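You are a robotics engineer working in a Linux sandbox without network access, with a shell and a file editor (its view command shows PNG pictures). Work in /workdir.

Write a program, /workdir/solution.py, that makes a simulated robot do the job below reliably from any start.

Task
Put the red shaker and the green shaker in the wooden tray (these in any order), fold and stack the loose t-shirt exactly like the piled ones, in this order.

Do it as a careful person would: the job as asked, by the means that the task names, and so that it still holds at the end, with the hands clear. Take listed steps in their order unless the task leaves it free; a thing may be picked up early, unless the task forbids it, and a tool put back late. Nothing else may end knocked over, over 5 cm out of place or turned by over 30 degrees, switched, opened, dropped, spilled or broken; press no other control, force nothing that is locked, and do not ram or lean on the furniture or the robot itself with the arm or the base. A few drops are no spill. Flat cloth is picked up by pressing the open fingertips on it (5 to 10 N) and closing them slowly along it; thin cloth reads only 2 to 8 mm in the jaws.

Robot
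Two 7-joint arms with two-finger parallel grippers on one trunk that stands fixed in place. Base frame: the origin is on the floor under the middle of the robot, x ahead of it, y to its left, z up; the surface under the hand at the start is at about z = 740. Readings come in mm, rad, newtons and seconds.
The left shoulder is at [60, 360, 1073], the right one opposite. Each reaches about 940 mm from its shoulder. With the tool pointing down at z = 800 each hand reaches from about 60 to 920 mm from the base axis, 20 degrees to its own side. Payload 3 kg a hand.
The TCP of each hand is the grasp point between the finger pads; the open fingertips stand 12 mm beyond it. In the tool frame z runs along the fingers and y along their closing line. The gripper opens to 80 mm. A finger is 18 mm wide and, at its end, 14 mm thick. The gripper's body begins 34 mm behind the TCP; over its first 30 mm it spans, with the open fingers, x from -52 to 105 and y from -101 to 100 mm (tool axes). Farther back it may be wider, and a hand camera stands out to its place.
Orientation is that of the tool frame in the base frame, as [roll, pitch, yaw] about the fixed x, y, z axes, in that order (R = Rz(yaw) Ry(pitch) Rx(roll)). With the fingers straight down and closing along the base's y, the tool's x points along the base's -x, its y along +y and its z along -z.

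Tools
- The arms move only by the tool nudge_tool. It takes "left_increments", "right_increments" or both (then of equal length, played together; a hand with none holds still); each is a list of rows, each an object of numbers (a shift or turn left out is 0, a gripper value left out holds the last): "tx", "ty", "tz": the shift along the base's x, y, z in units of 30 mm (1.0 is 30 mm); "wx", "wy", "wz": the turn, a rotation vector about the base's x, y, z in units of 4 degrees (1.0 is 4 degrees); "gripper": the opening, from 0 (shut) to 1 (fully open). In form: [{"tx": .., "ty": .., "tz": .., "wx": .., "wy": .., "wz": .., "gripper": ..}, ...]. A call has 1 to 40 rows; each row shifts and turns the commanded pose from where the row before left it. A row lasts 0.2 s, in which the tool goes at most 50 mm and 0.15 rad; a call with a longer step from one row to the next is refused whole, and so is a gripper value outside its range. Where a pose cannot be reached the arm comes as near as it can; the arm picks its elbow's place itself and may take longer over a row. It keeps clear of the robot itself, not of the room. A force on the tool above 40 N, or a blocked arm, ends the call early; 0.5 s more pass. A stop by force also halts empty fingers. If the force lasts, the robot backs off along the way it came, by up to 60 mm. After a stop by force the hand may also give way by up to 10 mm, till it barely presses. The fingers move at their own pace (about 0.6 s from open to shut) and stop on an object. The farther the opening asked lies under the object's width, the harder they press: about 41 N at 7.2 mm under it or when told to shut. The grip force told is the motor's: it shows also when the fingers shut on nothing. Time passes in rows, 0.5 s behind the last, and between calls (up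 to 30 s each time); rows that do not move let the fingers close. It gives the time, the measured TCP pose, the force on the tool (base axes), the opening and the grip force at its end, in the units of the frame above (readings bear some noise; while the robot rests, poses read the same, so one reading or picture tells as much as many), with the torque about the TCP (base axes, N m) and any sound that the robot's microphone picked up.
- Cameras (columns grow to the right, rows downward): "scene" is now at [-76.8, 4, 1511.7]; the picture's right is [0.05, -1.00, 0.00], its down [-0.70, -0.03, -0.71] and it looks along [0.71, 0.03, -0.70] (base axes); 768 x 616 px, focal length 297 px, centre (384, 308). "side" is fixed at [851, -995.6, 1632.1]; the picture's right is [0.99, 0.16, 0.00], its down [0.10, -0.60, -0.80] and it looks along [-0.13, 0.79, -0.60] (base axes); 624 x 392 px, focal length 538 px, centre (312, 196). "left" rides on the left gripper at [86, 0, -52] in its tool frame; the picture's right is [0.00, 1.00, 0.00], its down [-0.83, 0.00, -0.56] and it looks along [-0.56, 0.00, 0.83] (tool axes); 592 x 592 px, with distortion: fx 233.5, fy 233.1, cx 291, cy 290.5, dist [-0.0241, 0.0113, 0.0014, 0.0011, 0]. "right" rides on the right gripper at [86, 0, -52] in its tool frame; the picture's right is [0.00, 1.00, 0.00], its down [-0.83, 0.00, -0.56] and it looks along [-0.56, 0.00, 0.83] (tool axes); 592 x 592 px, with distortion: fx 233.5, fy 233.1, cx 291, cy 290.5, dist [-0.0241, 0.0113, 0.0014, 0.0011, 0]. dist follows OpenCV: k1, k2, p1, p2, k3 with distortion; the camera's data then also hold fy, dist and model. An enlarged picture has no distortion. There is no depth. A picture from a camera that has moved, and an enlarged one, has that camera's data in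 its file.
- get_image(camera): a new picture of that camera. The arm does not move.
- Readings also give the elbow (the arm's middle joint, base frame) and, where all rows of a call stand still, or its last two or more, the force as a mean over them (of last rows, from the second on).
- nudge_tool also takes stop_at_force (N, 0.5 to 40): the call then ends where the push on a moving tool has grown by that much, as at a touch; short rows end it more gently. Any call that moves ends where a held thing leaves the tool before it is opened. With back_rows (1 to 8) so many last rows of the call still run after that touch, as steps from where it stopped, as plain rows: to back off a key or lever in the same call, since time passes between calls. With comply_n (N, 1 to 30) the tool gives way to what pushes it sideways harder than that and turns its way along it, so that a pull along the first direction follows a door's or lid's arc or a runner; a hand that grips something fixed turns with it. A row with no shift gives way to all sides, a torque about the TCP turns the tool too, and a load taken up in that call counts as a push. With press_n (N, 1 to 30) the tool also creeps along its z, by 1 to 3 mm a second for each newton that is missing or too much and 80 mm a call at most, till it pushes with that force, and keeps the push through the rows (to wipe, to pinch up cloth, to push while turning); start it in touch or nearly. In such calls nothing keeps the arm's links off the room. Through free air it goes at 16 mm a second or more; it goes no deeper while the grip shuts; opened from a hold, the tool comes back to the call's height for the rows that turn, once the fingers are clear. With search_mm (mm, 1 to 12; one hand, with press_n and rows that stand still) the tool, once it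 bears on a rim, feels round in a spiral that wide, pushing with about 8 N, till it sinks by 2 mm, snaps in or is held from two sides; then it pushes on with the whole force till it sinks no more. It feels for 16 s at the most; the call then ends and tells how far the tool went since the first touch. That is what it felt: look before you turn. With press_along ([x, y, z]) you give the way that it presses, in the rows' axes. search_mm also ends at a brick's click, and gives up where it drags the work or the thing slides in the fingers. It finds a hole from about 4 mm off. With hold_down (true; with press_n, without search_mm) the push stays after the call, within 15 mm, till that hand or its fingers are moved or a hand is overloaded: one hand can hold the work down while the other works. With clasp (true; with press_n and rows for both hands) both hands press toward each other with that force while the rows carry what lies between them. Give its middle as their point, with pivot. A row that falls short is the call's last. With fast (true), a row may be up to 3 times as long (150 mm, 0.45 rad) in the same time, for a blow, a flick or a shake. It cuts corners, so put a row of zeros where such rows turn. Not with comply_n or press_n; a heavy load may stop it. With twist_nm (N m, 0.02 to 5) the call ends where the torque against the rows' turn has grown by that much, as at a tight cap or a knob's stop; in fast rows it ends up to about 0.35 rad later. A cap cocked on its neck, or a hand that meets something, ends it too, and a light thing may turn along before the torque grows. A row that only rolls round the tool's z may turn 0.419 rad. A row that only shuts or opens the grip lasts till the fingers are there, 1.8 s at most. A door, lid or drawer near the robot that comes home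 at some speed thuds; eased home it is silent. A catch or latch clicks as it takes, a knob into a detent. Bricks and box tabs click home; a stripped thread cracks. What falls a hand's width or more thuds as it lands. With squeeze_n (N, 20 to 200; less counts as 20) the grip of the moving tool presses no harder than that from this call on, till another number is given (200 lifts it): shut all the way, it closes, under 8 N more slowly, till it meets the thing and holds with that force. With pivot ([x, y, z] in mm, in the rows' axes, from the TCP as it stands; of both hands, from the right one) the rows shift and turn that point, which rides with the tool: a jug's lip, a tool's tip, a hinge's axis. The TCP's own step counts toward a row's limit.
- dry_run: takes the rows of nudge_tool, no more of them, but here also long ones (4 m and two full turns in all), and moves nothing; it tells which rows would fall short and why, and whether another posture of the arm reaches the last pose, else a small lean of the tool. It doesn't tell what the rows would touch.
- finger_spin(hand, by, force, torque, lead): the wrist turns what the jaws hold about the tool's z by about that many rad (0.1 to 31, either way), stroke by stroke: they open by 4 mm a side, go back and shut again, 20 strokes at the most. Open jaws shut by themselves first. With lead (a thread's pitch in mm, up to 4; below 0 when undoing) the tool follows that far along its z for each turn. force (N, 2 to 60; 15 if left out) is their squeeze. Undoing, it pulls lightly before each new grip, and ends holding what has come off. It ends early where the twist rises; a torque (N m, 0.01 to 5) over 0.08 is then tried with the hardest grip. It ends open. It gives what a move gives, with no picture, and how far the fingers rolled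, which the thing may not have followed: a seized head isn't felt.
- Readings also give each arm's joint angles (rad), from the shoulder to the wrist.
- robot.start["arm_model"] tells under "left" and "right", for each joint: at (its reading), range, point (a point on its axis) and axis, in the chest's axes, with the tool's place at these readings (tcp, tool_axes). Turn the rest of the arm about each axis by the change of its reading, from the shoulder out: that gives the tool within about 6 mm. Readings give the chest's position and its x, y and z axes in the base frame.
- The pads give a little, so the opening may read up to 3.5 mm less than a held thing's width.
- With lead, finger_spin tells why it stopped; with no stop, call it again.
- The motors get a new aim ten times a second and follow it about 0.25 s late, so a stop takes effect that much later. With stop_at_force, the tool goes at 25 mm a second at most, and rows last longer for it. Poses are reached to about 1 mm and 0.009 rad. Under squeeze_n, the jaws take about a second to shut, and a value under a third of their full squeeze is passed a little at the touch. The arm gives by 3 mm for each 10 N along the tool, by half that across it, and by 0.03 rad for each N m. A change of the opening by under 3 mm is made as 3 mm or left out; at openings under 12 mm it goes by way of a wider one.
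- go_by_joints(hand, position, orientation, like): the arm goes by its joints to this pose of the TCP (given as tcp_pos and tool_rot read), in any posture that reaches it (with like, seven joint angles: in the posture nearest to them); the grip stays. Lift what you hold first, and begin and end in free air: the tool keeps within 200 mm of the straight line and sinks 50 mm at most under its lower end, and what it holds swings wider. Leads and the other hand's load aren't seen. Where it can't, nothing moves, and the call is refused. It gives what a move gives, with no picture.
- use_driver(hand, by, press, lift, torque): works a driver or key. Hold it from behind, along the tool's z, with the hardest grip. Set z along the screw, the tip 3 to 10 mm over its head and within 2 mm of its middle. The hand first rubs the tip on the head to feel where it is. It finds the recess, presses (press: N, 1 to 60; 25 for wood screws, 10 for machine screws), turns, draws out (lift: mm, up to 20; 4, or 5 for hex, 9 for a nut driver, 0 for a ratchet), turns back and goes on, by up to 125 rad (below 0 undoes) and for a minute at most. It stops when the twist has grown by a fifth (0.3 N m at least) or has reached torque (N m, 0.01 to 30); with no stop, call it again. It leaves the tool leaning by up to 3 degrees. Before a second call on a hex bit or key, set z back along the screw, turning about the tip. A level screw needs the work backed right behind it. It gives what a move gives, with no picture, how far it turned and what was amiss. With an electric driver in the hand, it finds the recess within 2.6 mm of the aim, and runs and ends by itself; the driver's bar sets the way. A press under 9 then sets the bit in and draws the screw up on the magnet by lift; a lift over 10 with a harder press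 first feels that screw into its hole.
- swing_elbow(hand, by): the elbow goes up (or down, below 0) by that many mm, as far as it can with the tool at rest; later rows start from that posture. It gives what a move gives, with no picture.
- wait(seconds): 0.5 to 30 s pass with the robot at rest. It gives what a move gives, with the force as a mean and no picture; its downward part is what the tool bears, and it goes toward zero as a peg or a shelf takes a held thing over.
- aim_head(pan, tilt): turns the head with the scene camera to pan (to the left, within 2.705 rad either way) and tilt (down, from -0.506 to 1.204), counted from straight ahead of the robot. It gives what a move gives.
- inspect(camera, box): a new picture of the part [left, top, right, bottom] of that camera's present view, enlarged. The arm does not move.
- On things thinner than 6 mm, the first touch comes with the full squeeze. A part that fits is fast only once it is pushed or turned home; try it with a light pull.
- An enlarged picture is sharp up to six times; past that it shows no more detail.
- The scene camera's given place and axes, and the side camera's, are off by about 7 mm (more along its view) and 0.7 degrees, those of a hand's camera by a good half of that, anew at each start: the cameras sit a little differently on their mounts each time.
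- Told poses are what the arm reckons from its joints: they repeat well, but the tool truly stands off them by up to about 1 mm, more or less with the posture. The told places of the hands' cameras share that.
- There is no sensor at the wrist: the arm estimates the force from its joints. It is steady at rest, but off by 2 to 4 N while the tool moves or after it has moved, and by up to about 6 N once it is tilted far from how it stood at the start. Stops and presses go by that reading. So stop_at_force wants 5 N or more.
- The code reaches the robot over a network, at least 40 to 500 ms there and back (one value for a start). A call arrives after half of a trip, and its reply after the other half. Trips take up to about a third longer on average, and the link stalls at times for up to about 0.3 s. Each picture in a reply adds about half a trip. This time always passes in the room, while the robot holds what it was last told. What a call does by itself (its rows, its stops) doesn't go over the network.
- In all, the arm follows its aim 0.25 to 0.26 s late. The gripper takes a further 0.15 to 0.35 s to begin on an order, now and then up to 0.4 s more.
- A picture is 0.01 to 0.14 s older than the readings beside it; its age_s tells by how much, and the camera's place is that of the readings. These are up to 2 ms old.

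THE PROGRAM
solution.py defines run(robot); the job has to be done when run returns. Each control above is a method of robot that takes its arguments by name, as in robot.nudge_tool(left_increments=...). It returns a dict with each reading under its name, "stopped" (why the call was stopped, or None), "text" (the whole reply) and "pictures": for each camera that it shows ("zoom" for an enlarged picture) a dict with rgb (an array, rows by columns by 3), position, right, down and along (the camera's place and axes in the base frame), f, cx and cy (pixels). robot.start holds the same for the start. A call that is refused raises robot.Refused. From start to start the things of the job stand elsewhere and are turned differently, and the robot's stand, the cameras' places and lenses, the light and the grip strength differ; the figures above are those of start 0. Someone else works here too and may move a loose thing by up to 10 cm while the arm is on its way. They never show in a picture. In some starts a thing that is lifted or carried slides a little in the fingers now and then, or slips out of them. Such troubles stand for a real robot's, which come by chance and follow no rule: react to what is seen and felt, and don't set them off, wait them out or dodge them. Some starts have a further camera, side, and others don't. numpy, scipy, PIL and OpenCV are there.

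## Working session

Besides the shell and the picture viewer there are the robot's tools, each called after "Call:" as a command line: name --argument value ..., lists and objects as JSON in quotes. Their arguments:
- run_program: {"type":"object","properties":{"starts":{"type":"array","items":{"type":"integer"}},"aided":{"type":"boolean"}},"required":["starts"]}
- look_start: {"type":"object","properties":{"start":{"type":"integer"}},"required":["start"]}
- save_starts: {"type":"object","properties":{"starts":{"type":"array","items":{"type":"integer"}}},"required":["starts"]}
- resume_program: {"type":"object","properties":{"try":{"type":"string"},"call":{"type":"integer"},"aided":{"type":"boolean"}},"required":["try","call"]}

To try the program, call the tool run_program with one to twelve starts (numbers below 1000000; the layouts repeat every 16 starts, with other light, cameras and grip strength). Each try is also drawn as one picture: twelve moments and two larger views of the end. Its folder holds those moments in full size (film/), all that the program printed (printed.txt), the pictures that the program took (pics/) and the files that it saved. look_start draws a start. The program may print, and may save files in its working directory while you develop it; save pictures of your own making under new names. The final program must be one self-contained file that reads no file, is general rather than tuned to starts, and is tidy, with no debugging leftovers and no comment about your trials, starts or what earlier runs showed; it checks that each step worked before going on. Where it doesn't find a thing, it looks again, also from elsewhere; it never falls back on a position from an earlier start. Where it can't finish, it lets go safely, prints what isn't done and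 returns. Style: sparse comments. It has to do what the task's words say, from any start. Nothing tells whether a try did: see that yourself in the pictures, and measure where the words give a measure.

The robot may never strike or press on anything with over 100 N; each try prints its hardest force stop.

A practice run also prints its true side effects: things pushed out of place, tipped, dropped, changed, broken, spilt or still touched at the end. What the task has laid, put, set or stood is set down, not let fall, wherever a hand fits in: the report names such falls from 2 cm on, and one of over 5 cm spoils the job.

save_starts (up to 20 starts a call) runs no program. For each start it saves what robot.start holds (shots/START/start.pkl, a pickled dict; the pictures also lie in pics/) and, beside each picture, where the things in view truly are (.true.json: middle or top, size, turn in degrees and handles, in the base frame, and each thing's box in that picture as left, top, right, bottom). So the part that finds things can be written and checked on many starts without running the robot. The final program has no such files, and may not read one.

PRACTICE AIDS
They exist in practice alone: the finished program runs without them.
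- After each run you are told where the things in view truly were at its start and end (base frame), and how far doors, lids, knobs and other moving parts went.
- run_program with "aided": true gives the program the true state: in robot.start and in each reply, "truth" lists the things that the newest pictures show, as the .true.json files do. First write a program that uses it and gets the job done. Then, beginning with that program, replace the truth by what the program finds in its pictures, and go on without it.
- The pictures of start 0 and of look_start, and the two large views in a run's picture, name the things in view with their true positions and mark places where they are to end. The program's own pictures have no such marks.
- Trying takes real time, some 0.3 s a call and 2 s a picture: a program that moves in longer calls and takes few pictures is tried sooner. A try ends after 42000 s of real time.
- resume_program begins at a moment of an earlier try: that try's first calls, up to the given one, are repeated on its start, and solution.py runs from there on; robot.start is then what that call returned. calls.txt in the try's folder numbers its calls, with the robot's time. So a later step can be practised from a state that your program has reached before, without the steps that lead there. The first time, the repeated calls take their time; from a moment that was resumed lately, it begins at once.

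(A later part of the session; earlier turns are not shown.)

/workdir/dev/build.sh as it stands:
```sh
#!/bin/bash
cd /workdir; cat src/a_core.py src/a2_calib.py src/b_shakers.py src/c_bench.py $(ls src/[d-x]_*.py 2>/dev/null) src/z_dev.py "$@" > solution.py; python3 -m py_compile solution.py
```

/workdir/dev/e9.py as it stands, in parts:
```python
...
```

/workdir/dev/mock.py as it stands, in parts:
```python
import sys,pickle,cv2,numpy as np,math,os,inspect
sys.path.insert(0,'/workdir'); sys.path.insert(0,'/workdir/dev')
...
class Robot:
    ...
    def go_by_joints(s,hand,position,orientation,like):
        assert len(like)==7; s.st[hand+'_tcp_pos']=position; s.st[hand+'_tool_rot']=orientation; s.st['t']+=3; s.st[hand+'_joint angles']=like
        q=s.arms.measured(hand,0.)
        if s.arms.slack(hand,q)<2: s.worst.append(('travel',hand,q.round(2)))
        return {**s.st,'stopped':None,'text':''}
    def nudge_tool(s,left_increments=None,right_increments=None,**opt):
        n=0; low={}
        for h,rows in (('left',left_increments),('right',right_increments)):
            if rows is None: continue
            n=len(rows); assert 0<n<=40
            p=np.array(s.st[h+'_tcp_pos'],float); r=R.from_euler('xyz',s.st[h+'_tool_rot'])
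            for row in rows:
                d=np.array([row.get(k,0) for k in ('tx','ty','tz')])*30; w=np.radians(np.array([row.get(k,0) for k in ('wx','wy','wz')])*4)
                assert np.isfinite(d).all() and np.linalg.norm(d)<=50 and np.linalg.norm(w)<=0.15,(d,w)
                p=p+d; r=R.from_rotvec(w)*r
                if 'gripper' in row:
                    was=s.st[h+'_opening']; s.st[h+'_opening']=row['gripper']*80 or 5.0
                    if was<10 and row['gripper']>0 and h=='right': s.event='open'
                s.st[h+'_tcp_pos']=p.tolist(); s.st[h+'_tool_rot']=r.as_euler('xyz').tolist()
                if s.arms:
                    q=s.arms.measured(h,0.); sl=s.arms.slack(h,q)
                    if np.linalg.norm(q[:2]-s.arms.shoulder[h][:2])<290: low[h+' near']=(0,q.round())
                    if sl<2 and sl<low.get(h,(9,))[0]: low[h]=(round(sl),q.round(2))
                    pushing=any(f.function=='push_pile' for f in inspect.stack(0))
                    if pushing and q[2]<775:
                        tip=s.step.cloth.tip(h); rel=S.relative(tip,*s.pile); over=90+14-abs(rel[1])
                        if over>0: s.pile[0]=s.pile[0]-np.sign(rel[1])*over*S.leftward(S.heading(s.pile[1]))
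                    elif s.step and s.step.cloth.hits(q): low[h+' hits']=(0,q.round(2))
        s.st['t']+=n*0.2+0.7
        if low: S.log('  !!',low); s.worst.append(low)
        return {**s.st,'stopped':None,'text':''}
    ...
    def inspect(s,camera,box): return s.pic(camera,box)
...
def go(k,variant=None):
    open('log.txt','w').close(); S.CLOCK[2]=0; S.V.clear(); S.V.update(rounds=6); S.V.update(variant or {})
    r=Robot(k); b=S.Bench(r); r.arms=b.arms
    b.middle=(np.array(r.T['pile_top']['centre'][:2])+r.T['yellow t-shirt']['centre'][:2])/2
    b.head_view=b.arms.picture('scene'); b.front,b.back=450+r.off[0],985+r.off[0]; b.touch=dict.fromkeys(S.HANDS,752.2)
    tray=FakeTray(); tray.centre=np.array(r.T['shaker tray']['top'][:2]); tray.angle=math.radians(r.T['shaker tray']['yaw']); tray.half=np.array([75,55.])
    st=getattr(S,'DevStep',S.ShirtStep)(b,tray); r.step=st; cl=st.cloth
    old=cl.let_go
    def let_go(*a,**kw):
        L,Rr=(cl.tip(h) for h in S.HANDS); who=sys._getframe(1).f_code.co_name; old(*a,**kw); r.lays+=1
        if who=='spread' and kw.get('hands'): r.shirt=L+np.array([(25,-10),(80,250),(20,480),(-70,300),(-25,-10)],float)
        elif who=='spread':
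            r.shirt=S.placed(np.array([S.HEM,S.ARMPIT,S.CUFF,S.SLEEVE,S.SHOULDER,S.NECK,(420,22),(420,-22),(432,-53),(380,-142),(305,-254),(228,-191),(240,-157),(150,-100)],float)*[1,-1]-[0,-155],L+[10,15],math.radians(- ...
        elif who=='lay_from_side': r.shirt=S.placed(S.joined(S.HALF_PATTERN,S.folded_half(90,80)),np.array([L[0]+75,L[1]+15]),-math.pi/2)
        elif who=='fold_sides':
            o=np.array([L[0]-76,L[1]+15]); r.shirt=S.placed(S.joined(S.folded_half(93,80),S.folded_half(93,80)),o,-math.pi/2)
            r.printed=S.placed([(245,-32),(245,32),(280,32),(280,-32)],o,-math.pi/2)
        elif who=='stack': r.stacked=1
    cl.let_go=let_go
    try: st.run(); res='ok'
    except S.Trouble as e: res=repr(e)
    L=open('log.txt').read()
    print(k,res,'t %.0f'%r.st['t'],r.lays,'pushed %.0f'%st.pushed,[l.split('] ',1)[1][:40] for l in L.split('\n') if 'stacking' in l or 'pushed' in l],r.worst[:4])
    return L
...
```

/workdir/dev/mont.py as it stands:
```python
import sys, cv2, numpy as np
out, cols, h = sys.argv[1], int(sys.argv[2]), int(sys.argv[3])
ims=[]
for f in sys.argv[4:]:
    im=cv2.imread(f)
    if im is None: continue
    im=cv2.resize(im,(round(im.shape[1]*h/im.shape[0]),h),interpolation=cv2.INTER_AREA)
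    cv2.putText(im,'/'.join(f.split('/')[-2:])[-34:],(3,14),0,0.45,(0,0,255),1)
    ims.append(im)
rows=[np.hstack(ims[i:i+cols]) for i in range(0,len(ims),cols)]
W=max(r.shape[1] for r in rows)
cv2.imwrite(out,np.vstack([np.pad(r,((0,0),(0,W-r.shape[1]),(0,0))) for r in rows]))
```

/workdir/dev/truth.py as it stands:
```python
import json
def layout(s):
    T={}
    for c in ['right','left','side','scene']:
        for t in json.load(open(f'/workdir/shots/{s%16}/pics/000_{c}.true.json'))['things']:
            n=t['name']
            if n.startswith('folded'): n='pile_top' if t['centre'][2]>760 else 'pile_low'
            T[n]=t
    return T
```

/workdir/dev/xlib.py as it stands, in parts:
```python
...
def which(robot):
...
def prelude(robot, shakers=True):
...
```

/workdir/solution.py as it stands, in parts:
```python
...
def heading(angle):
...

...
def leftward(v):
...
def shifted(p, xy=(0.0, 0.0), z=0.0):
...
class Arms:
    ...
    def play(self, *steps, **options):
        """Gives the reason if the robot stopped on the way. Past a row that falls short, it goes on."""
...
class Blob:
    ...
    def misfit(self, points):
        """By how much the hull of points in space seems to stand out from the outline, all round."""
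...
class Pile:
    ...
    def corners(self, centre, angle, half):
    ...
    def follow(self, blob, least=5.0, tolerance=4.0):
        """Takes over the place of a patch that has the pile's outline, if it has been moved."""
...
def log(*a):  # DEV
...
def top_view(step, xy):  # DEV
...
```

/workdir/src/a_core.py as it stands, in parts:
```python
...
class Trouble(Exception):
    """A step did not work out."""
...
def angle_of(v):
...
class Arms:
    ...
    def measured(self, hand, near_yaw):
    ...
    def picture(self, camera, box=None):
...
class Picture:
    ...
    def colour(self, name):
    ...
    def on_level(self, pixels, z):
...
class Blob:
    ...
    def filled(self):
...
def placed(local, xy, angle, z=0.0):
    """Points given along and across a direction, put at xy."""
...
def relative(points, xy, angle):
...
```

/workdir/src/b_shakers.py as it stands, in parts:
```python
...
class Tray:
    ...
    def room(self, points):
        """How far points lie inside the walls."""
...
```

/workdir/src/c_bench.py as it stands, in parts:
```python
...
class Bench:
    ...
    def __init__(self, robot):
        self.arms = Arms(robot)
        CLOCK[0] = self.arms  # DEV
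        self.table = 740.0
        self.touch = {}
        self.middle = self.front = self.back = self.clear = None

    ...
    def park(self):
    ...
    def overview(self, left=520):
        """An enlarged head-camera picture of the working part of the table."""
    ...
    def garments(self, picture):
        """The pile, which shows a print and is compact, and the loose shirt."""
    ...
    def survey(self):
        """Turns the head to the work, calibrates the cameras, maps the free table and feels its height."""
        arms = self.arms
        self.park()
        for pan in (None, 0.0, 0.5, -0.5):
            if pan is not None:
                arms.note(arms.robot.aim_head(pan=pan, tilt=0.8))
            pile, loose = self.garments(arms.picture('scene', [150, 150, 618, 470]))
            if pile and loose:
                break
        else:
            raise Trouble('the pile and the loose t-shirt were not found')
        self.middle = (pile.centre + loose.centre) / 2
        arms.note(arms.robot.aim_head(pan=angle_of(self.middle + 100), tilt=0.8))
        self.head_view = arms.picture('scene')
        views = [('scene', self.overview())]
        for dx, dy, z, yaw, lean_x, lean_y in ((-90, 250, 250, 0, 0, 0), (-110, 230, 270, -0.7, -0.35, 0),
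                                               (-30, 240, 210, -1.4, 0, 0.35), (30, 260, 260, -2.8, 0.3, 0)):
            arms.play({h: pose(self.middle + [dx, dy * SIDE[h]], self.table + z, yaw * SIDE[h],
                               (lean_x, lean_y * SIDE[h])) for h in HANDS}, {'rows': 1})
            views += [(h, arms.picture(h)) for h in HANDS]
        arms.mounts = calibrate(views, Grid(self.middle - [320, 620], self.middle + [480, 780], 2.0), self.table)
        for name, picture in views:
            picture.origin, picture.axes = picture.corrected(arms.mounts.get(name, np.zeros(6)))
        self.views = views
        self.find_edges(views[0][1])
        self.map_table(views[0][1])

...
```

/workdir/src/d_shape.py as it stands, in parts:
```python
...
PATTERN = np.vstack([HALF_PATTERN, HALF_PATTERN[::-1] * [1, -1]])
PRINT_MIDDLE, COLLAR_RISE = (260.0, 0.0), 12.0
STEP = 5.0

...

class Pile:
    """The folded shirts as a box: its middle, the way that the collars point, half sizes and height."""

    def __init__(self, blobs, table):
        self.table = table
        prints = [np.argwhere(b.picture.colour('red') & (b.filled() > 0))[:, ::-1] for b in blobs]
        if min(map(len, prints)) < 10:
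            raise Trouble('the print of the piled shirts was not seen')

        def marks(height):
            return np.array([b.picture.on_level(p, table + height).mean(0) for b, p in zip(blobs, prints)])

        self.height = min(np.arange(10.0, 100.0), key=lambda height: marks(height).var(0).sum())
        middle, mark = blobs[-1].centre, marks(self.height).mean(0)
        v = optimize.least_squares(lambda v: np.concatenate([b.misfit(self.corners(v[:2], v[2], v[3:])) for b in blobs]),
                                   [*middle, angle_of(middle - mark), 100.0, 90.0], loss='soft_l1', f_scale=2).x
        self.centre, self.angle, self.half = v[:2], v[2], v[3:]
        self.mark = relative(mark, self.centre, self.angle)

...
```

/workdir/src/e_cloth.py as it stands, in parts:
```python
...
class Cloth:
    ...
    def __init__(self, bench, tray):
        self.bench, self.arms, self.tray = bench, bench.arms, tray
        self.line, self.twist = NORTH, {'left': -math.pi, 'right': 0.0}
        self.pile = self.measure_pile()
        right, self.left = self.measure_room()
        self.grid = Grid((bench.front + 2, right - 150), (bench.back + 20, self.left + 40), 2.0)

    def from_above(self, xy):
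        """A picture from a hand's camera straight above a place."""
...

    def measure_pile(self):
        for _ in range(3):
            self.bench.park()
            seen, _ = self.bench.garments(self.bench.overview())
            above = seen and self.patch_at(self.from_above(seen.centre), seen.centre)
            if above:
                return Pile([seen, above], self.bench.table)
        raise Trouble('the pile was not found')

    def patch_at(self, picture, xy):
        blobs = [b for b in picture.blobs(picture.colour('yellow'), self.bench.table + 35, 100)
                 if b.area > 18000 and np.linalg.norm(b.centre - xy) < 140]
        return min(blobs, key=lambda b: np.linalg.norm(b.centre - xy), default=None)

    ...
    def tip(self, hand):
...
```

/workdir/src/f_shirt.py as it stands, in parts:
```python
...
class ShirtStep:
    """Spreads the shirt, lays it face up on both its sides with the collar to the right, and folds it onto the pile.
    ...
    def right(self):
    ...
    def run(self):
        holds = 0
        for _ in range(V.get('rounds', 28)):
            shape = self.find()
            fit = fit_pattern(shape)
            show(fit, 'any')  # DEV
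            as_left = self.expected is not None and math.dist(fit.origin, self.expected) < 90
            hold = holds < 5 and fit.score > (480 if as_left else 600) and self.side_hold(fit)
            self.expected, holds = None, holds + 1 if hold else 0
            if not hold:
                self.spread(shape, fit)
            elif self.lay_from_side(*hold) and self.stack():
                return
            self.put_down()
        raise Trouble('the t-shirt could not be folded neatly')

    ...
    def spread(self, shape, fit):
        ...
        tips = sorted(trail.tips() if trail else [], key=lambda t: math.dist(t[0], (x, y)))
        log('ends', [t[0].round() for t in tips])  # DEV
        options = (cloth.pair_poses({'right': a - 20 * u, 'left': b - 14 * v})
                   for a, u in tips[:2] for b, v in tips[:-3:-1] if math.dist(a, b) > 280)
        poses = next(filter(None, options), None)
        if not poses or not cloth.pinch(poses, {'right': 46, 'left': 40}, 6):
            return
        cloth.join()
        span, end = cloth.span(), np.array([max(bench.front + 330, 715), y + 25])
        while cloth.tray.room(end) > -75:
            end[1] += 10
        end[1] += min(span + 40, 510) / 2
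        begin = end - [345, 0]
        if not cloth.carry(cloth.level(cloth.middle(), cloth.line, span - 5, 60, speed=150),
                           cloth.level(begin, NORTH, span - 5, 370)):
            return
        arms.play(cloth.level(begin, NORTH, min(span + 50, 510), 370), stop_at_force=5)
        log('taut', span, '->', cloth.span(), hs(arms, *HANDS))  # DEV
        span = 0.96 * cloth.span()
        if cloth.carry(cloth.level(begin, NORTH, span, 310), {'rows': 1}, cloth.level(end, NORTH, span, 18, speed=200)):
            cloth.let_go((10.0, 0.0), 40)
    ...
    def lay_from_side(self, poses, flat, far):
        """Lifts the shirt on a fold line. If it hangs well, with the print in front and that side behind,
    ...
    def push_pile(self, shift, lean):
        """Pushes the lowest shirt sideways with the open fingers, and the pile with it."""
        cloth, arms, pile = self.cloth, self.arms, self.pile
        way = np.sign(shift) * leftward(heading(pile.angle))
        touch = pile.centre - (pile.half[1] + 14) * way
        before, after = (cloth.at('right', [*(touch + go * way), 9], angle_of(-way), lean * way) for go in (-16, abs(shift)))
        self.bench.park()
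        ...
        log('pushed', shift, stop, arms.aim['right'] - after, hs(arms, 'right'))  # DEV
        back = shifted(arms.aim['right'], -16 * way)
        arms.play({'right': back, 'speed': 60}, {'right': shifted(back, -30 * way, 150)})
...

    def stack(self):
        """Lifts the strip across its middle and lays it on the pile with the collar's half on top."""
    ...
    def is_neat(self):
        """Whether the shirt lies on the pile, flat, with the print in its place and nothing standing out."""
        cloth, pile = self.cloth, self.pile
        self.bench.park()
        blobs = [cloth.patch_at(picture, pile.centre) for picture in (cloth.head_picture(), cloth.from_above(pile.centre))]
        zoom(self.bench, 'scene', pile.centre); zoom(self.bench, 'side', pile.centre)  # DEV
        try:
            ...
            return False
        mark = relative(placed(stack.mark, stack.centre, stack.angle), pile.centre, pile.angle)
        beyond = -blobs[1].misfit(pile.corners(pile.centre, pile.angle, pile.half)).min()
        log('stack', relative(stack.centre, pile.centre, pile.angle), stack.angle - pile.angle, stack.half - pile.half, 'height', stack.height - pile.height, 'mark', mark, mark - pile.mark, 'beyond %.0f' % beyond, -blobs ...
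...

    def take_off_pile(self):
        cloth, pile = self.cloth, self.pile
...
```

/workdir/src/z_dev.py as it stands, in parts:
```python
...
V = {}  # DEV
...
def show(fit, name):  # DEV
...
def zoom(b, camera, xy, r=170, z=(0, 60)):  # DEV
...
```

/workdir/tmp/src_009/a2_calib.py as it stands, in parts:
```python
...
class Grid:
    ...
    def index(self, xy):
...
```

```bash
cd /workdir && python3 - <<'EOF'
p='/workdir/dev/mock.py'; s=open(p).read()
s=s.replace("tip=s.step.cloth.tip(h); rel","tip=q[:2]+12*r.apply([0,0,1])[:2]; rel")
s=s.replace("pushing=any(f.function=='push_pile' for f in inspect.stack(0))","pushing=sys._getframe(2).f_code.co_name=='push_pile'")
s=s.replace("import sys,pickle,cv2,numpy as np,math,os,inspect","import sys,pickle,cv2,numpy as np,math,os,warnings; warnings.simplefilter('ignore')")
open(p,'w').write(s)
p='/workdir/src/f_shirt.py'; s=open(p).read()
s=s.replace("np.array([max(bench.front + 330, 715), y + 25])","np.array([max(bench.front + 330, 715), max(self.right() + 70, -345)])")
open(p,'w').write(s)
EOF
dev/build.sh dev/xlib.py dev/e9.py && timeout 500 python3 dev/mock.py 0 1 2 3 4 5 6 7 8 9 10 11 12 13 14 15 | head -60 | cut -c1-420
```

```text
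0 ok t 221 6 pushed 0 ['stacking drag 50 span 128.98907051554158'] []
1 ok t 222 6 pushed 0 ['stacking drag 50 span 130.96509408742236'] []
2 ok t 222 6 pushed 0 ['stacking drag 50 span 128.68910404486866'] []
3 ok t 236 6 pushed 16 ['pushed 20 None [0. 0. 0. 0. 0. 0.] r[ 54', 'stacking drag 40 span 128.9995869427359 '] []
4 Trouble('the t-shirt could not be folded neatly') t 309 8 pushed 0 ['pushed 130 None [0. 0. 0. 0. 0. 0.] r[ 5', 'pushed 130 None [0. 0. 0. 0. 0. 0.] r[ 5', 'pushed 130 None [0. 0. 0. 0. 0. 0.] r[ 5'] []
5 ok t 222 6 pushed 0 ['stacking drag 50 span 128.61745908580292'] []
6 ok t 222 6 pushed 0 ['stacking drag 50 span 128.91211547175544'] []
7 ok t 222 6 pushed 0 ['stacking drag 50 span 129.8101056967093 '] []
8 ok t 222 6 pushed 0 ['stacking drag 50 span 129.28880887308372'] []
9 ok t 221 6 pushed 0 ['stacking drag 50 span 128.86370375194002'] []
10 ok t 220 6 pushed 0 ['stacking drag 35 span 130.42661898014887'] []
11 ok t 223 6 pushed 0 ['stacking drag 50 span 128.38663025132567'] []
12 ok t 221 6 pushed 0 ['stacking drag 50 span 127.9024548054121 '] []
13 ok t 251 6 pushed 5 ['pushed 40 None [0. 0. 0. 0. 0. 0.] r[ 49', 'stacking drag 40 span 128.70009470668157', 'pushed -36.22830539776733 None [0. 0. 0.'] []
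14 ok t 222 6 pushed 0 ['stacking drag 50 span 128.40318614080348'] []
15 ok t 221 6 pushed 0 ['stacking drag 50 span 129.0875851234216 '] [{'left hits': (0, array([715.  , 363.31, 770.2 ,  -1.57,   0.  ,  -0.  ]))}]
```

```bash
cd /workdir && python3 - <<'EOF'
p='/workdir/src/f_shirt.py'; s=open(p).read()
s=s.replace("""        while cloth.tray.room(end) > -75:
            end[1] += 10
""","""        while cloth.tray.room(end) > -60:
            end += (0, 10) if end[1] + 630 < cloth.left else (-10, 0)
""")
s=s.replace("begin = end - [345, 0]","begin = np.array([max(end[0] - 345, 370), end[1]])")
open(p,'w').write(s)
EOF
dev/build.sh dev/xlib.py dev/e9.py && python3 dev/mock.py 15 4 | cut -c1-200; grep -A6 'pushed' tmp/mock/log.txt | head -12 | cut -c1-200; python3 dev/mont.py tmp/m.png 3 400 $(ls -t tmp/mock/p*.jpg | sort | sed -n '15,20p')
```

```text
15 ok t 220 6 pushed 0 ['stacking drag 50 span 129.0875851234216 '] []
4 Trouble('the t-shirt could not be folded neatly') t 309 8 pushed 0 ['pushed 130 None [0. 0. 0. 0. 0. 0.] r[ 5', 'pushed 130 None [0. 0. 0. 0. 0. 0.] r[ 5', 'pushed 130 None [0. 0. 0. 0. 0. 0.] r[ 5'
[185.6|21] pushed 130 None [0. 0. 0. 0. 0. 0.] r[ 505. -539.  763.] o80.0 f0 F[0. 0. 0.]
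[190.5|21] travel right [ 452.66 -405.59 1036.14    2.85    0.45   -0.07] [-0.12 -0.49  0.    2.43  0.    1.1  -2.97]  [0. 0. 0. 0. 0. 0.]
[191.7|21] p16 right None
[194.7|21] travel right [ 330. -600. 1120.    0.    0.    0.] [-0.32 -0.6  -0.35  2.5  -0.23  1.1  -0.53]  [0. 0. 0. 0. 0. 0.]
[195.0|21] p17 scene None
[195.0|21] follow [ 507.94 -637.21    0.  ] 4.7240724220802495
[195.0|22] fit strip score 1334 origin [567.46 154.68] angle -90 matched 0.99 area 73
--
[201.7|22] pushed 130 None [0. 0. 0. 0. 0. 0.] r[ 505. -539.  763.] o80.0 f0 F[0. 0. 0.]
[206.6|22] travel right [ 452.66 -405.59 1036.14    2.85    0.45   -0.07] [-0.12 -0.49  0.    2.43  0.    1.1  -2.97]  [0. 0. 0. 0. 0. 0.]
[207.8|22] p18 right None
[210.8|22] travel right [ 330. -600. 1120.    0.    0.    0.] [-0.32 -0.6  -0.35  2.5  -0.23  1.1  -0.53]  [0. 0. 0. 0. 0. 0.]
```

View /workdir/tmp/m.png

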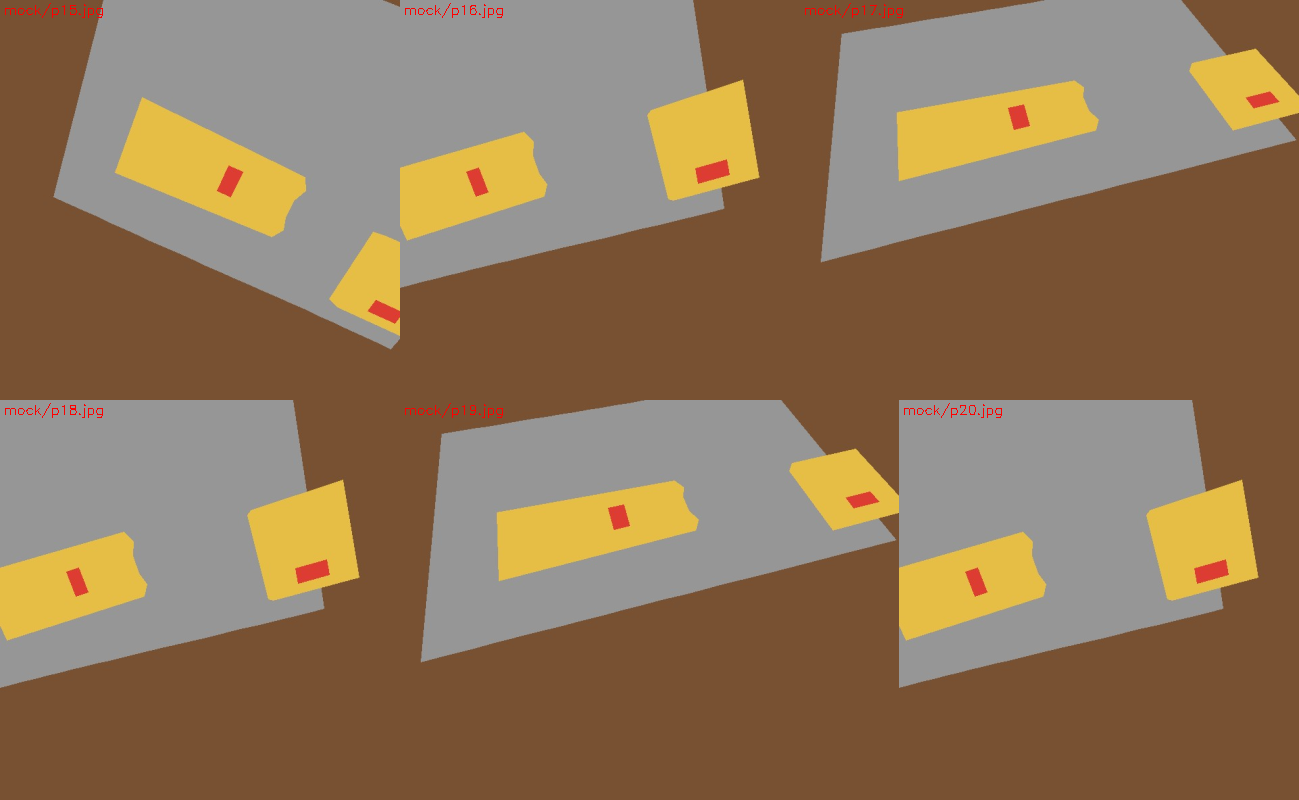

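```bash
cd /workdir && python3 - <<'EOF'
p='/workdir/dev/mock.py'; s=open(p).read()
s=s.replace("                    q=s.arms.measured(h,0.); sl=","                    s.arms.state.update(s.st); q=s.arms.measured(h,0.); sl=")
s=s.replace("        q=s.arms.measured(hand,0.)\n","        s.arms.state.update(s.st); q=s.arms.measured(hand,0.)\n")
open(p,'w').write(s)
EOF
timeout 550 python3 dev/mock.py 0 1 2 3 4 5 6 7 8 9 10 11 12 13 14 15 | head -60 | sed 's/array//g; s/  */ /g' | cut -c1-520
```

```text
0 ok t 221 6 pushed 0 ['stacking drag 50 span 128.98907051554158'] []
1 ok t 222 6 pushed 0 ['stacking drag 50 span 130.96509408742236'] []
2 ok t 222 6 pushed 0 ['stacking drag 50 span 128.68910404486866'] []
3 ok t 236 6 pushed 16 ['pushed 20 None [0. 0. 0. 0. 0. 0.] r[ 54', 'stacking drag 40 span 128.9995869427359 '] []
4 ok t 253 6 pushed 5 ['pushed 130 None [0. 0. 0. 0. 0. 0.] r[ 5', 'stacking drag 35 span 128.6946183331753 ', 'pushed -125.08048281185147 None [0. 0. 0'] [{'left near': (0, ([ 340., 417., 1080., -0., 0., -0.]))}]
5 ok t 222 6 pushed 0 ['stacking drag 50 span 128.61745908580292'] []
6 ok t 222 6 pushed 0 ['stacking drag 50 span 128.91211547175544'] []
7 ok t 222 6 pushed 0 ['stacking drag 50 span 129.8101056967093 '] []
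8 ok t 222 6 pushed 0 ['stacking drag 50 span 129.28880887308372'] []
9 ok t 221 6 pushed 0 ['stacking drag 50 span 128.86370375194002'] []
10 ok t 220 6 pushed 0 ['stacking drag 35 span 130.42661898014887'] []
11 ok t 223 6 pushed 0 ['stacking drag 50 span 128.38663025132567'] []
12 ok t 221 6 pushed 0 ['stacking drag 50 span 127.9024548054121 '] []
13 ok t 251 6 pushed 5 ['pushed 40 None [0. 0. 0. 0. 0. 0.] r[ 49', 'stacking drag 40 span 128.70009470668157', 'pushed -36.22830539776733 None [0. 0. 0.'] [{'left near': (0, ([ 341., 413., 1078., -0., 0., -0.]))}]
14 ok t 222 6 pushed 0 ['stacking drag 50 span 128.40318614080348'] []
15 ok t 220 6 pushed 0 ['stacking drag 50 span 129.0875851234216 '] [{'left near': (0, ([ 329., 465., 1090., -0., 0., -0.]))}]
```

```bash
cd /workdir && for d in runs/010_* runs/009_* runs/004_* runs/005_*; do [ -f $d/log.txt ] && echo $d $(tail -1 $d/log.txt | cut -c1-14) first $(stat -c %y $d/p01.jpg 2>/dev/null| cut -c12-19) last $(stat -c %y $d/log.txt | cut -c12-19); done; ls runs | cut -c1-3 | uniq -c | tr '\n' ' '; nproc
```

```text
runs/010_start0 [364.6|5023] [ first 18:00:44 last 19:24:19
runs/010_start15 [390.7|5032] [ first 18:00:46 last 19:24:28
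runs/010_start3 [364.2|5669] [ first 18:00:45 last 19:35:05
runs/010_start4 first 18:00:49 last 18:07:10
runs/010_start5 [364.4|5189] [ first 18:00:46 last 19:27:05
runs/010_start6 [330.1|4558] [ first 18:00:44 last 19:16:33
runs/009_start0 [406.9|6299] p first 15:33:55 last 17:18:46
runs/009_start15 [424.8|6228] p first 15:33:57 last 17:17:35
runs/009_start3 [356.2|5472] p first 15:33:55 last 17:04:58
runs/009_start4 [380.3|4907] p first 15:34:00 last 16:55:34
runs/009_start5 [409.2|6774] p first 15:33:57 last 17:26:42
runs/009_start6 [463.9|4319] p first 15:33:58 last 16:45:46
runs/005_start19 [24.5|85] p11 first 13:29:08 last 13:30:22
runs/005_start20 [27.3|88] p11 first 13:29:10 last 13:30:24
runs/005_start22 [21.7|79] p11 first 13:29:08 last 13:30:15
runs/005_start27 [18.8|66] p11 first 13:29:06 last 13:30:03
runs/005_start29 [22.4|77] p11 first 13:29:08 last 13:30:14
runs/005_start31 [20.5|70] p11 first 13:29:08 last 13:30:07
      1 002       1 003      12 004       6 005       6 006       6 007       6 008       6 009       6 010       1 011       1 012       1 013 2
```

```bash
cd /workdir && for d in runs/004_*; do [ -f $d/log.txt ] && echo $d $(tail -1 $d/log.txt | cut -c1-14) first $(stat -c %y $(ls -tr $d/* -d | head -1) | cut -c12-19) last $(stat -c %y $d/log.txt | cut -c12-19); done; tail -12 runs/010_start4/log.txt | cut -c1-200
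```

```text
  File "solution.py", line 1206, in __init__
    self.bench, self.arms, self.cloth = bench, bench.arms, Cloth(bench, tray)
                                                           ~~~~~^^^^^^^^^^^^^
  File "solution.py", line 1010, in __init__
    self.pile = self.measure_pile(picture)
                ~~~~~~~~~~~~~~~~~^^^^^^^^^
  File "solution.py", line 1024, in measure_pile
    return Pile([blob, above], bench.table)
  File "solution.py", line 971, in __init__
    raise Trouble('the print of the piled shirts was not seen')
<run_path>.Trouble: the print of the piled shirts was not seen
```

```bash
cd /workdir && ls runs/010_start4/p*.jpg | tail -3; cat dev/t_pile.py | head -30; python3 dev/mont.py tmp/m.png 2 560 $(ls runs/010_start4/p*.jpg | tail -2); grep -n "left over" -A8 runs/010_start4/log.txt | cut -c1-200
```

```text
runs/010_start4/p21.jpg
runs/010_start4/p22.jpg
runs/010_start4/p23.jpg
import sys,glob; sys.path.insert(0,'/workdir/dev'); sys.path.insert(0,'/workdir')
from ortho import *
from truth import layout
for d in sorted(glob.glob('runs/00[67]_start*')):
    s=int(d.split('start')[1]); T=layout(s); top,low=T['pile_top'],T['pile_low']
    fs=sorted(glob.glob(d+'/p*.pkl'))
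    raw=[pickle.load(open(f,'rb')) for f in fs]
    mounts={r[2]:r[3] for r in raw if r[3] is not None}
    c=np.array(top['centre'][:2]); ang=np.radians(top['yaw']+90)
    blobs=[]
    for k in (2,6):
        if k>=len(raw): break
        r=raw[k]; p=S.Picture(r[0])
        if r[2] in mounts: p.origin,p.axes=p.corrected(mounts[r[2]])
        bs=[b for b in p.blobs(p.colour('yellow')|p.colour('print'),775,100) if b.area>18000]
        bs=[b for b in p.blobs(p.colour('yellow'),775,100) if b.area>18000]
        if bs: blobs.append(min(bs,key=lambda b:np.linalg.norm(b.centre-c)))
    if len(blobs)<2: continue
    try: P=S.Pile(blobs,740.)
    except S.Trouble as e: print(s,e); continue
    print(s,[b.whole for b in blobs],'H',P.height,'off',S.relative(P.centre,c,ang),'ang %.1f'%np.degrees(P.angle-ang),'size',P.half*2,'mark',P.mark,'| low',S.relative(low['centre'],c,ang),end=' ')
    P.follow(blobs[0]); print(S.relative(P.centre,c,ang))
43:[122.6|382] left over []
44-[122.6|382] variant {'rounds': 6, 'opening': 20, 'opening2': 26, 'opening3': 30, 'bite': 9}
45-[122.6|385] p22 scene {'top_z': 813, 'own_corners': [[599, -180, 741], [555, -129, 741], [527, -98, 745], [659, -236, 741]], 'lies_open': 0.24, 'neck': [558, -63, 741]}
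46-[126.4|394] p23 right {'top_z': 813, 'own_corners': [[599, -180, 741], [555, -129, 741], [527, -98, 745], [659, -236, 741]], 'lies_open': 0.24, 'neck': [558, -63, 741]}
47-[126.4|394] Traceback (most recent call last):
48-  File "solution.py", line 1506, in run
49-    step = ShirtStep(b, tray)
50-  File "solution.py", line 1206, in __init__
51-    self.bench, self.arms, self.cloth = bench, bench.arms, Cloth(bench, tray)
```

View /workdir/tmp/m.png

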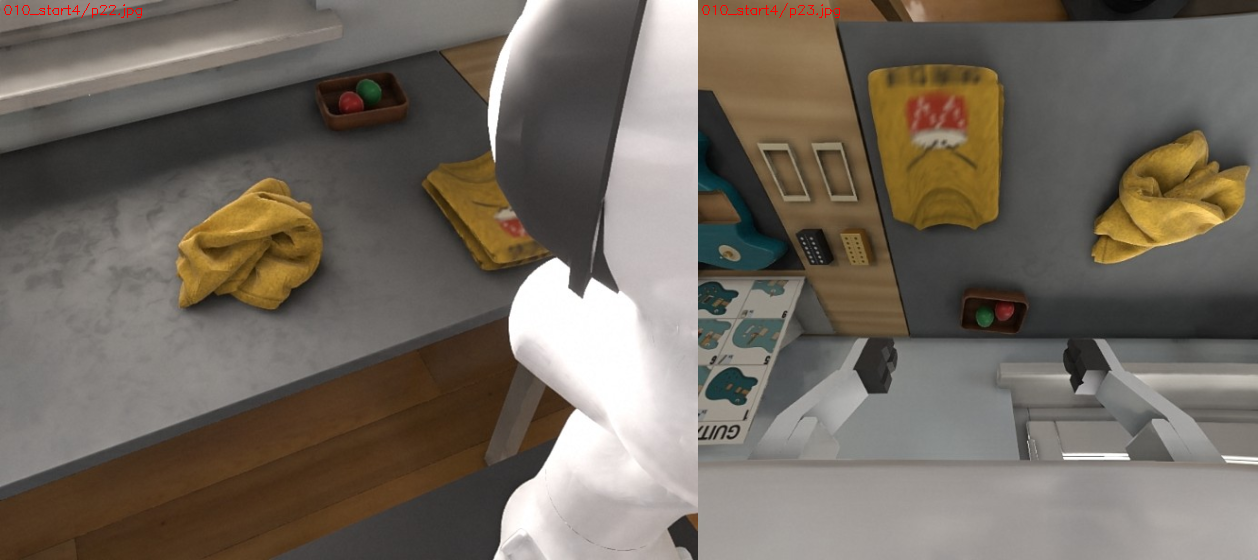

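```bash
cd /workdir && python3 - <<'EOF'
p='/workdir/src/e_cloth.py'; s=open(p).read()
i=s.index("    def measure_pile(self):"); j=s.index("    def patch_at(")
s=s[:i]+'''    def find_pile(self):
        xy = self.bench.pile_seen
        for _ in range(3):
            pile = self.measure_pile(xy)
            if pile and (np.abs(pile.half - PILE_HALF) < 15).all():
                return pile
            seen, _ = self.bench.garments(self.bench.overview())
            xy = (seen or pile).centre if seen or pile else xy
        raise Trouble('the pile was not found')

    def measure_pile(self, xy):
        """The pile near a place, from two pictures; None if it or its print does not show."""
        self.bench.park()
        blobs = [self.patch_at(self.from_above(xy + aside), xy) for aside in ((0, 220), (0, 0))]
        return Pile(blobs, self.bench.table) if all(b and len(printed_pixels(b)) > 30 for b in blobs) else None

'''+s[j:]
s=s.replace("self.pile = self.measure_pile()","self.pile = self.find_pile()")
open(p,'w').write(s)

p='/workdir/src/d_shape.py'; s=open(p).read()
s=s.replace('''class Pile:
''','''def printed_pixels(blob):
    return np.argwhere(blob.picture.colour('red') & (blob.filled() > 0))[:, ::-1]


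class Pile:
''')
s=s.replace('''        self.table = table
        prints = [np.argwhere(b.picture.colour('red') & (b.filled() > 0))[:, ::-1] for b in blobs]
        if min(map(len, prints)) < 10:
            raise Trouble('the print of the piled shirts was not seen')

        def marks(height):
            return np.array([b.picture.on_level(p, table + height).mean(0) for b, p in zip(blobs, prints)])

        self.height = min(np.arange(10.0, 100.0), key=lambda height: marks(height).var(0).sum())
''','''        self.table, self.blobs = table, blobs
        prints = [printed_pixels(b) for b in blobs]

        def marks(height):
            return np.array([b.picture.on_level(p, table + height).mean(0) for b, p in zip(blobs, prints)])

        self.height = min(np.arange(10.0, 130.0), key=lambda height: marks(height).var(0).sum())
''')
s=s.replace("[*middle, angle_of(middle - mark), 100.0, 90.0]","[*middle, angle_of(middle - mark), *PILE_HALF]")
s=s.replace("PRINT_MIDDLE, COLLAR_RISE = (260.0, 0.0), 12.0\n","PRINT_MIDDLE, COLLAR_RISE, PILE_HALF = (260.0, 0.0), 12.0, (100.0, 90.0)\n")
open(p,'w').write(s)

p='/workdir/src/c_bench.py'; s=open(p).read()
s=s.replace("        self.middle = (pile.centre + loose.centre) / 2\n","        self.pile_seen, self.middle = pile.centre, (pile.centre + loose.centre) / 2\n")
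s=s.replace("self.middle = self.front = self.back = self.clear = None","self.pile_seen = self.middle = self.front = self.back = self.clear = None")
open(p,'w').write(s)

p='/workdir/src/f_shirt.py'; s=open(p).read()
i=s.index("        cloth, pile = self.cloth, self.pile\n        self.bench.park()\n        blobs"); j=s.index("        mark = relative(placed(stack.mark")
s=s[:i]+'''        pile, stack = self.pile, self.cloth.measure_pile(self.pile.centre)
        zoom(self.bench, 'scene', pile.centre); zoom(self.bench, 'side', pile.centre)  # DEV
        if not stack:
            return bool(V.get('accept'))
'''+s[j:]
s=s.replace("blobs[1].misfit","stack.blobs[1].misfit")
open(p,'w').write(s)

p='/workdir/dev/mock.py'; s=open(p).read()
s=s.replace("    b.head_view=b.arms.picture('scene'); b.front","    b.pile_seen=np.array(r.T['pile_top']['centre'][:2]); b.head_view=b.arms.picture('scene'); b.front")
open(p,'w').write(s)
EOF
dev/build.sh dev/xlib.py dev/e9.py && timeout 550 python3 dev/mock.py 0 4 11 15 | sed 's/array//g; s/  */ /g' | cut -c1-320; grep 'pile \|stack ' tmp/mock/log.txt | cut -c1-250; for d in runs/004_*; do echo $d $(stat -c %y $d | cut -c12-19) $(ls $d | head -3); done
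```

```text
0 ok t 235 6 pushed 0 ['stacking drag 50 span 129.48578365728594'] []
4 Trouble('the t-shirt is out of reach') t 328 7 pushed 126 ['pushed 130 None [0. 0. 0. 0. 0. 0.] r[ 5', 'stacking drag 35 span 129.12012822548257', 'pushed -125.56881593191042 None [0. 0. 0', 'pushed -125.56881593191042 None [0. 0. 0', 'pushed -125.56881593191042 None [0. 0. 0'] [{'left near': (0, ([ 340., 417., 1080.
11 ok t 237 6 pushed 0 ['stacking drag 50 span 130.04963588551027'] []
15 ok t 233 6 pushed 0 ['stacking drag 50 span 128.99590433168262'] [{'left near': (0, ([ 329., 464., 1090., -0., 0., -0.]))}]
[24.1|30] pile [ 450.19 -403.56] 0.11145858228255077 [100.51  94.39] 33.0 room -300.0538180121469 437.5 mark [-57.93   0.23]
[201.7|33] over pile l[ 606. -316.  993.] o5.0 f0 F[0. 0. 0.] r[ 623. -453.  993.] o5.0 f0 F[0. 0. 0.]
[205.4|33] on pile l[ 354. -345.  814.] o5.0 f0 F[0. 0. 0.] r[ 369. -482.  814.] o5.0 f0 F[0. 0. 0.]
[233.4|34] stack [ 0.03 -0.38] -0.0033263843576941676 [-0.09  0.01] height 26.0 mark [-57.99   0.56] [-0.06  0.33] beyond 12 [-1.  7. 12.  9.  4.  8. 10.  9.  6.  9. 11.  9.  4.  8. 11. 11.]
runs/004_start16 13:23:36 calls.txt film film.png
runs/004_start17 13:23:36 calls.txt film film.png
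runs/004_start18 13:22:46 calls.txt film film.png
runs/004_start19 13:22:47 calls.txt film film.png
runs/004_start20 13:23:43 calls.txt film film.png
runs/004_start21 13:22:46 calls.txt film film.png
runs/004_start22 13:22:42 calls.txt film film.png
runs/004_start23 13:22:46 calls.txt film film.png
runs/004_start24 13:23:39 calls.txt film film.png
runs/004_start25 13:23:31 calls.txt film film.png
runs/004_start26 13:23:34 calls.txt film film.png
runs/004_start27 13:22:42 calls.txt film film.png
```

```bash
cd /workdir && python3 - <<'EOF'
p='/workdir/src/f_shirt.py'; s=open(p).read()
i=s.index("        back = shifted(arms.aim['right'], -16 * way)"); j=s.index("    def stack(self):")
s=s[:i]+'''        was, back = pile.centre, shifted(arms.aim['right'], -16 * way)
        pile.centre = was + max(0.0, (cloth.tip('right') - touch) @ way) * way
        arms.play({'right': back, 'speed': 60}, {'right': shifted(back, -30 * way, 150)})
        pile.follow(cloth.patch_at(cloth.from_above(pile.centre), pile.centre), 0.0, 9.0)
        self.pushed += (pile.centre - was) @ leftward(heading(pile.angle))

    def push_back(self):
        for _ in range(3):
            if self.pushed > 30:
                self.push_pile(-self.pushed, 0.72)
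        log('pushed back', self.pushed)  # DEV

'''+s[j:]
i=s.index("        for _ in range(3):\n            if self.pushed > 30:\n                self.push_pile(-self.pushed, 0.72)\n        if self.is_neat():"); j=s.index("    def take_off_pile")
s=s[:i]+'''        stack = cloth.measure_pile(self.pile.centre)
        zoom(self.bench, 'scene', self.pile.centre); zoom(self.bench, 'side', self.pile.centre)  # DEV
        if V.get('accept') and not stack: return True  # DEV
        if stack and self.is_neat(stack):
            self.pile = cloth.pile = stack
            return True
        self.take_off_pile()
        return False

    def is_neat(self, stack):
        """Whether the shirt lies on the pile, flat, with the print in its place and nothing standing out."""
        pile = self.pile
        mark = relative(placed(stack.mark, stack.centre, stack.angle), pile.centre, pile.angle)
        beyond = -stack.blobs[-1].misfit(pile.corners(pile.centre, pile.angle, pile.half))
        log('stack', relative(stack.centre, pile.centre, pile.angle), '%.2f' % (stack.angle - pile.angle), stack.half - pile.half, 'height', stack.height - pile.height, 'mark', mark, mark - pile.mark, 'beyond %.0f' % beyond.max(), beyond[::3].round())  # DEV
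        return V.get('accept') or (10 < stack.height - pile.height < 45 and math.dist(mark, pile.mark) < 35 and beyond.max() < 28)

'''+s[j:]
s=s.replace('''            elif self.lay_from_side(*hold) and self.stack():
                return
''','''            elif self.lay_from_side(*hold) and self.stack():
                return self.push_back()
''')
open(p,'w').write(s)
EOF
cat > dev/e9.py <<'EOF'
import traceback
VARIANTS = {0: {}, 4: {}, 15: dict(shoulder=12, hem=6), 11: dict(shoulder=24, hem=8), 13: dict(hem_bite=36, drag2=40), 2: dict(inset=24, bite=48, rest=24)}
def finale(step):
    b = step.bench
    b.park(); b.overview(); c = step.cloth.pile.centre
    top_view(step, c); zoom(b, 'scene', c); zoom(b, 'side', c)
def run(robot):
    step = None
    try:
        b, tray = prelude(robot)
        V.update(rounds=7, accept=True); V.update(VARIANTS.get(which(robot), {}))
        log('variant', V)
        step = ShirtStep(b, tray)
        step.run()
        log('done')
        if step.pushed: finale(step)
    except Exception as e:
        log(traceback.format_exc()); print(repr(e))
        if step: finale(step)
    if step: log([{k: v for k, v in t.items() if k in ('name', 'centre', 'corners', 'top_z', 'size', 'yaw')} for t in b.arms.state.get('truth') or [] if 'shirt' in t['name']])
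EOF
dev/build.sh dev/xlib.py dev/e9.py && timeout 550 python3 dev/mock.py 0 4 13 | sed 's/array//g; s/  */ /g' | cut -c1-320; grep 'pile \|stack ' tmp/mock/log.txt | cut -c1-250; python3 -m pyflakes solution.py 2>&1 | head
```

```text
0 ok t 235 6 pushed 0 ['stacking drag 50 span 129.48578365728594', 'pushed back 0.0'] []
4 ok t 267 6 pushed 5 ['pushed 130 None [0. 0. 0. 0. 0. 0.] r[ 5', 'stacking drag 35 span 129.12012822548257', 'pushed -125.56881593191042 None [0. 0. 0', 'pushed back 4.569375111661557'] [{'left near': (0, ([ 340., 417., 1080., -0., 0., -0.]))}]
13 ok t 265 6 pushed 5 ['pushed 40 None [0. 0. 0. 0. 0. 0.] r[ 49', 'stacking drag 40 span 130.20650699752798', 'pushed -35.629765945349845 None [0. 0. 0', 'pushed back 4.879338890435903'] [{'left near': (0, ([ 341., 413., 1078., -0., 0., -0.]))}]
[24.3|25] pile [ 498.07 -447.33] -0.06994480261408896 [99.86 94.55] 34.0 room -346.996675481426 385.0 mark [-58.09  -0.1 ]
[217.8|28] over pile l[ 655. -349.  991.] o5.0 f0 F[0. 0. 0.] r[ 650. -491.  992.] o5.0 f0 F[0. 0. 0.]
[221.5|28] on pile l[ 417. -337.  815.] o5.0 f0 F[0. 0. 0.] r[ 407. -475.  815.] o5.0 f0 F[0. 0. 0.]
[249.3|29] stack [ 1.17 -0.95] 0.00 [1.06 0.36] height 24.0 mark [-57.85  -0.56] [ 0.24 -0.46] beyond 14 [-1. 13. 13.  9.  4.  9. 10.  8.  6. 10. 11.  8.  5. 11. 14. 10.]
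python3.13: No module named pyflakes
```

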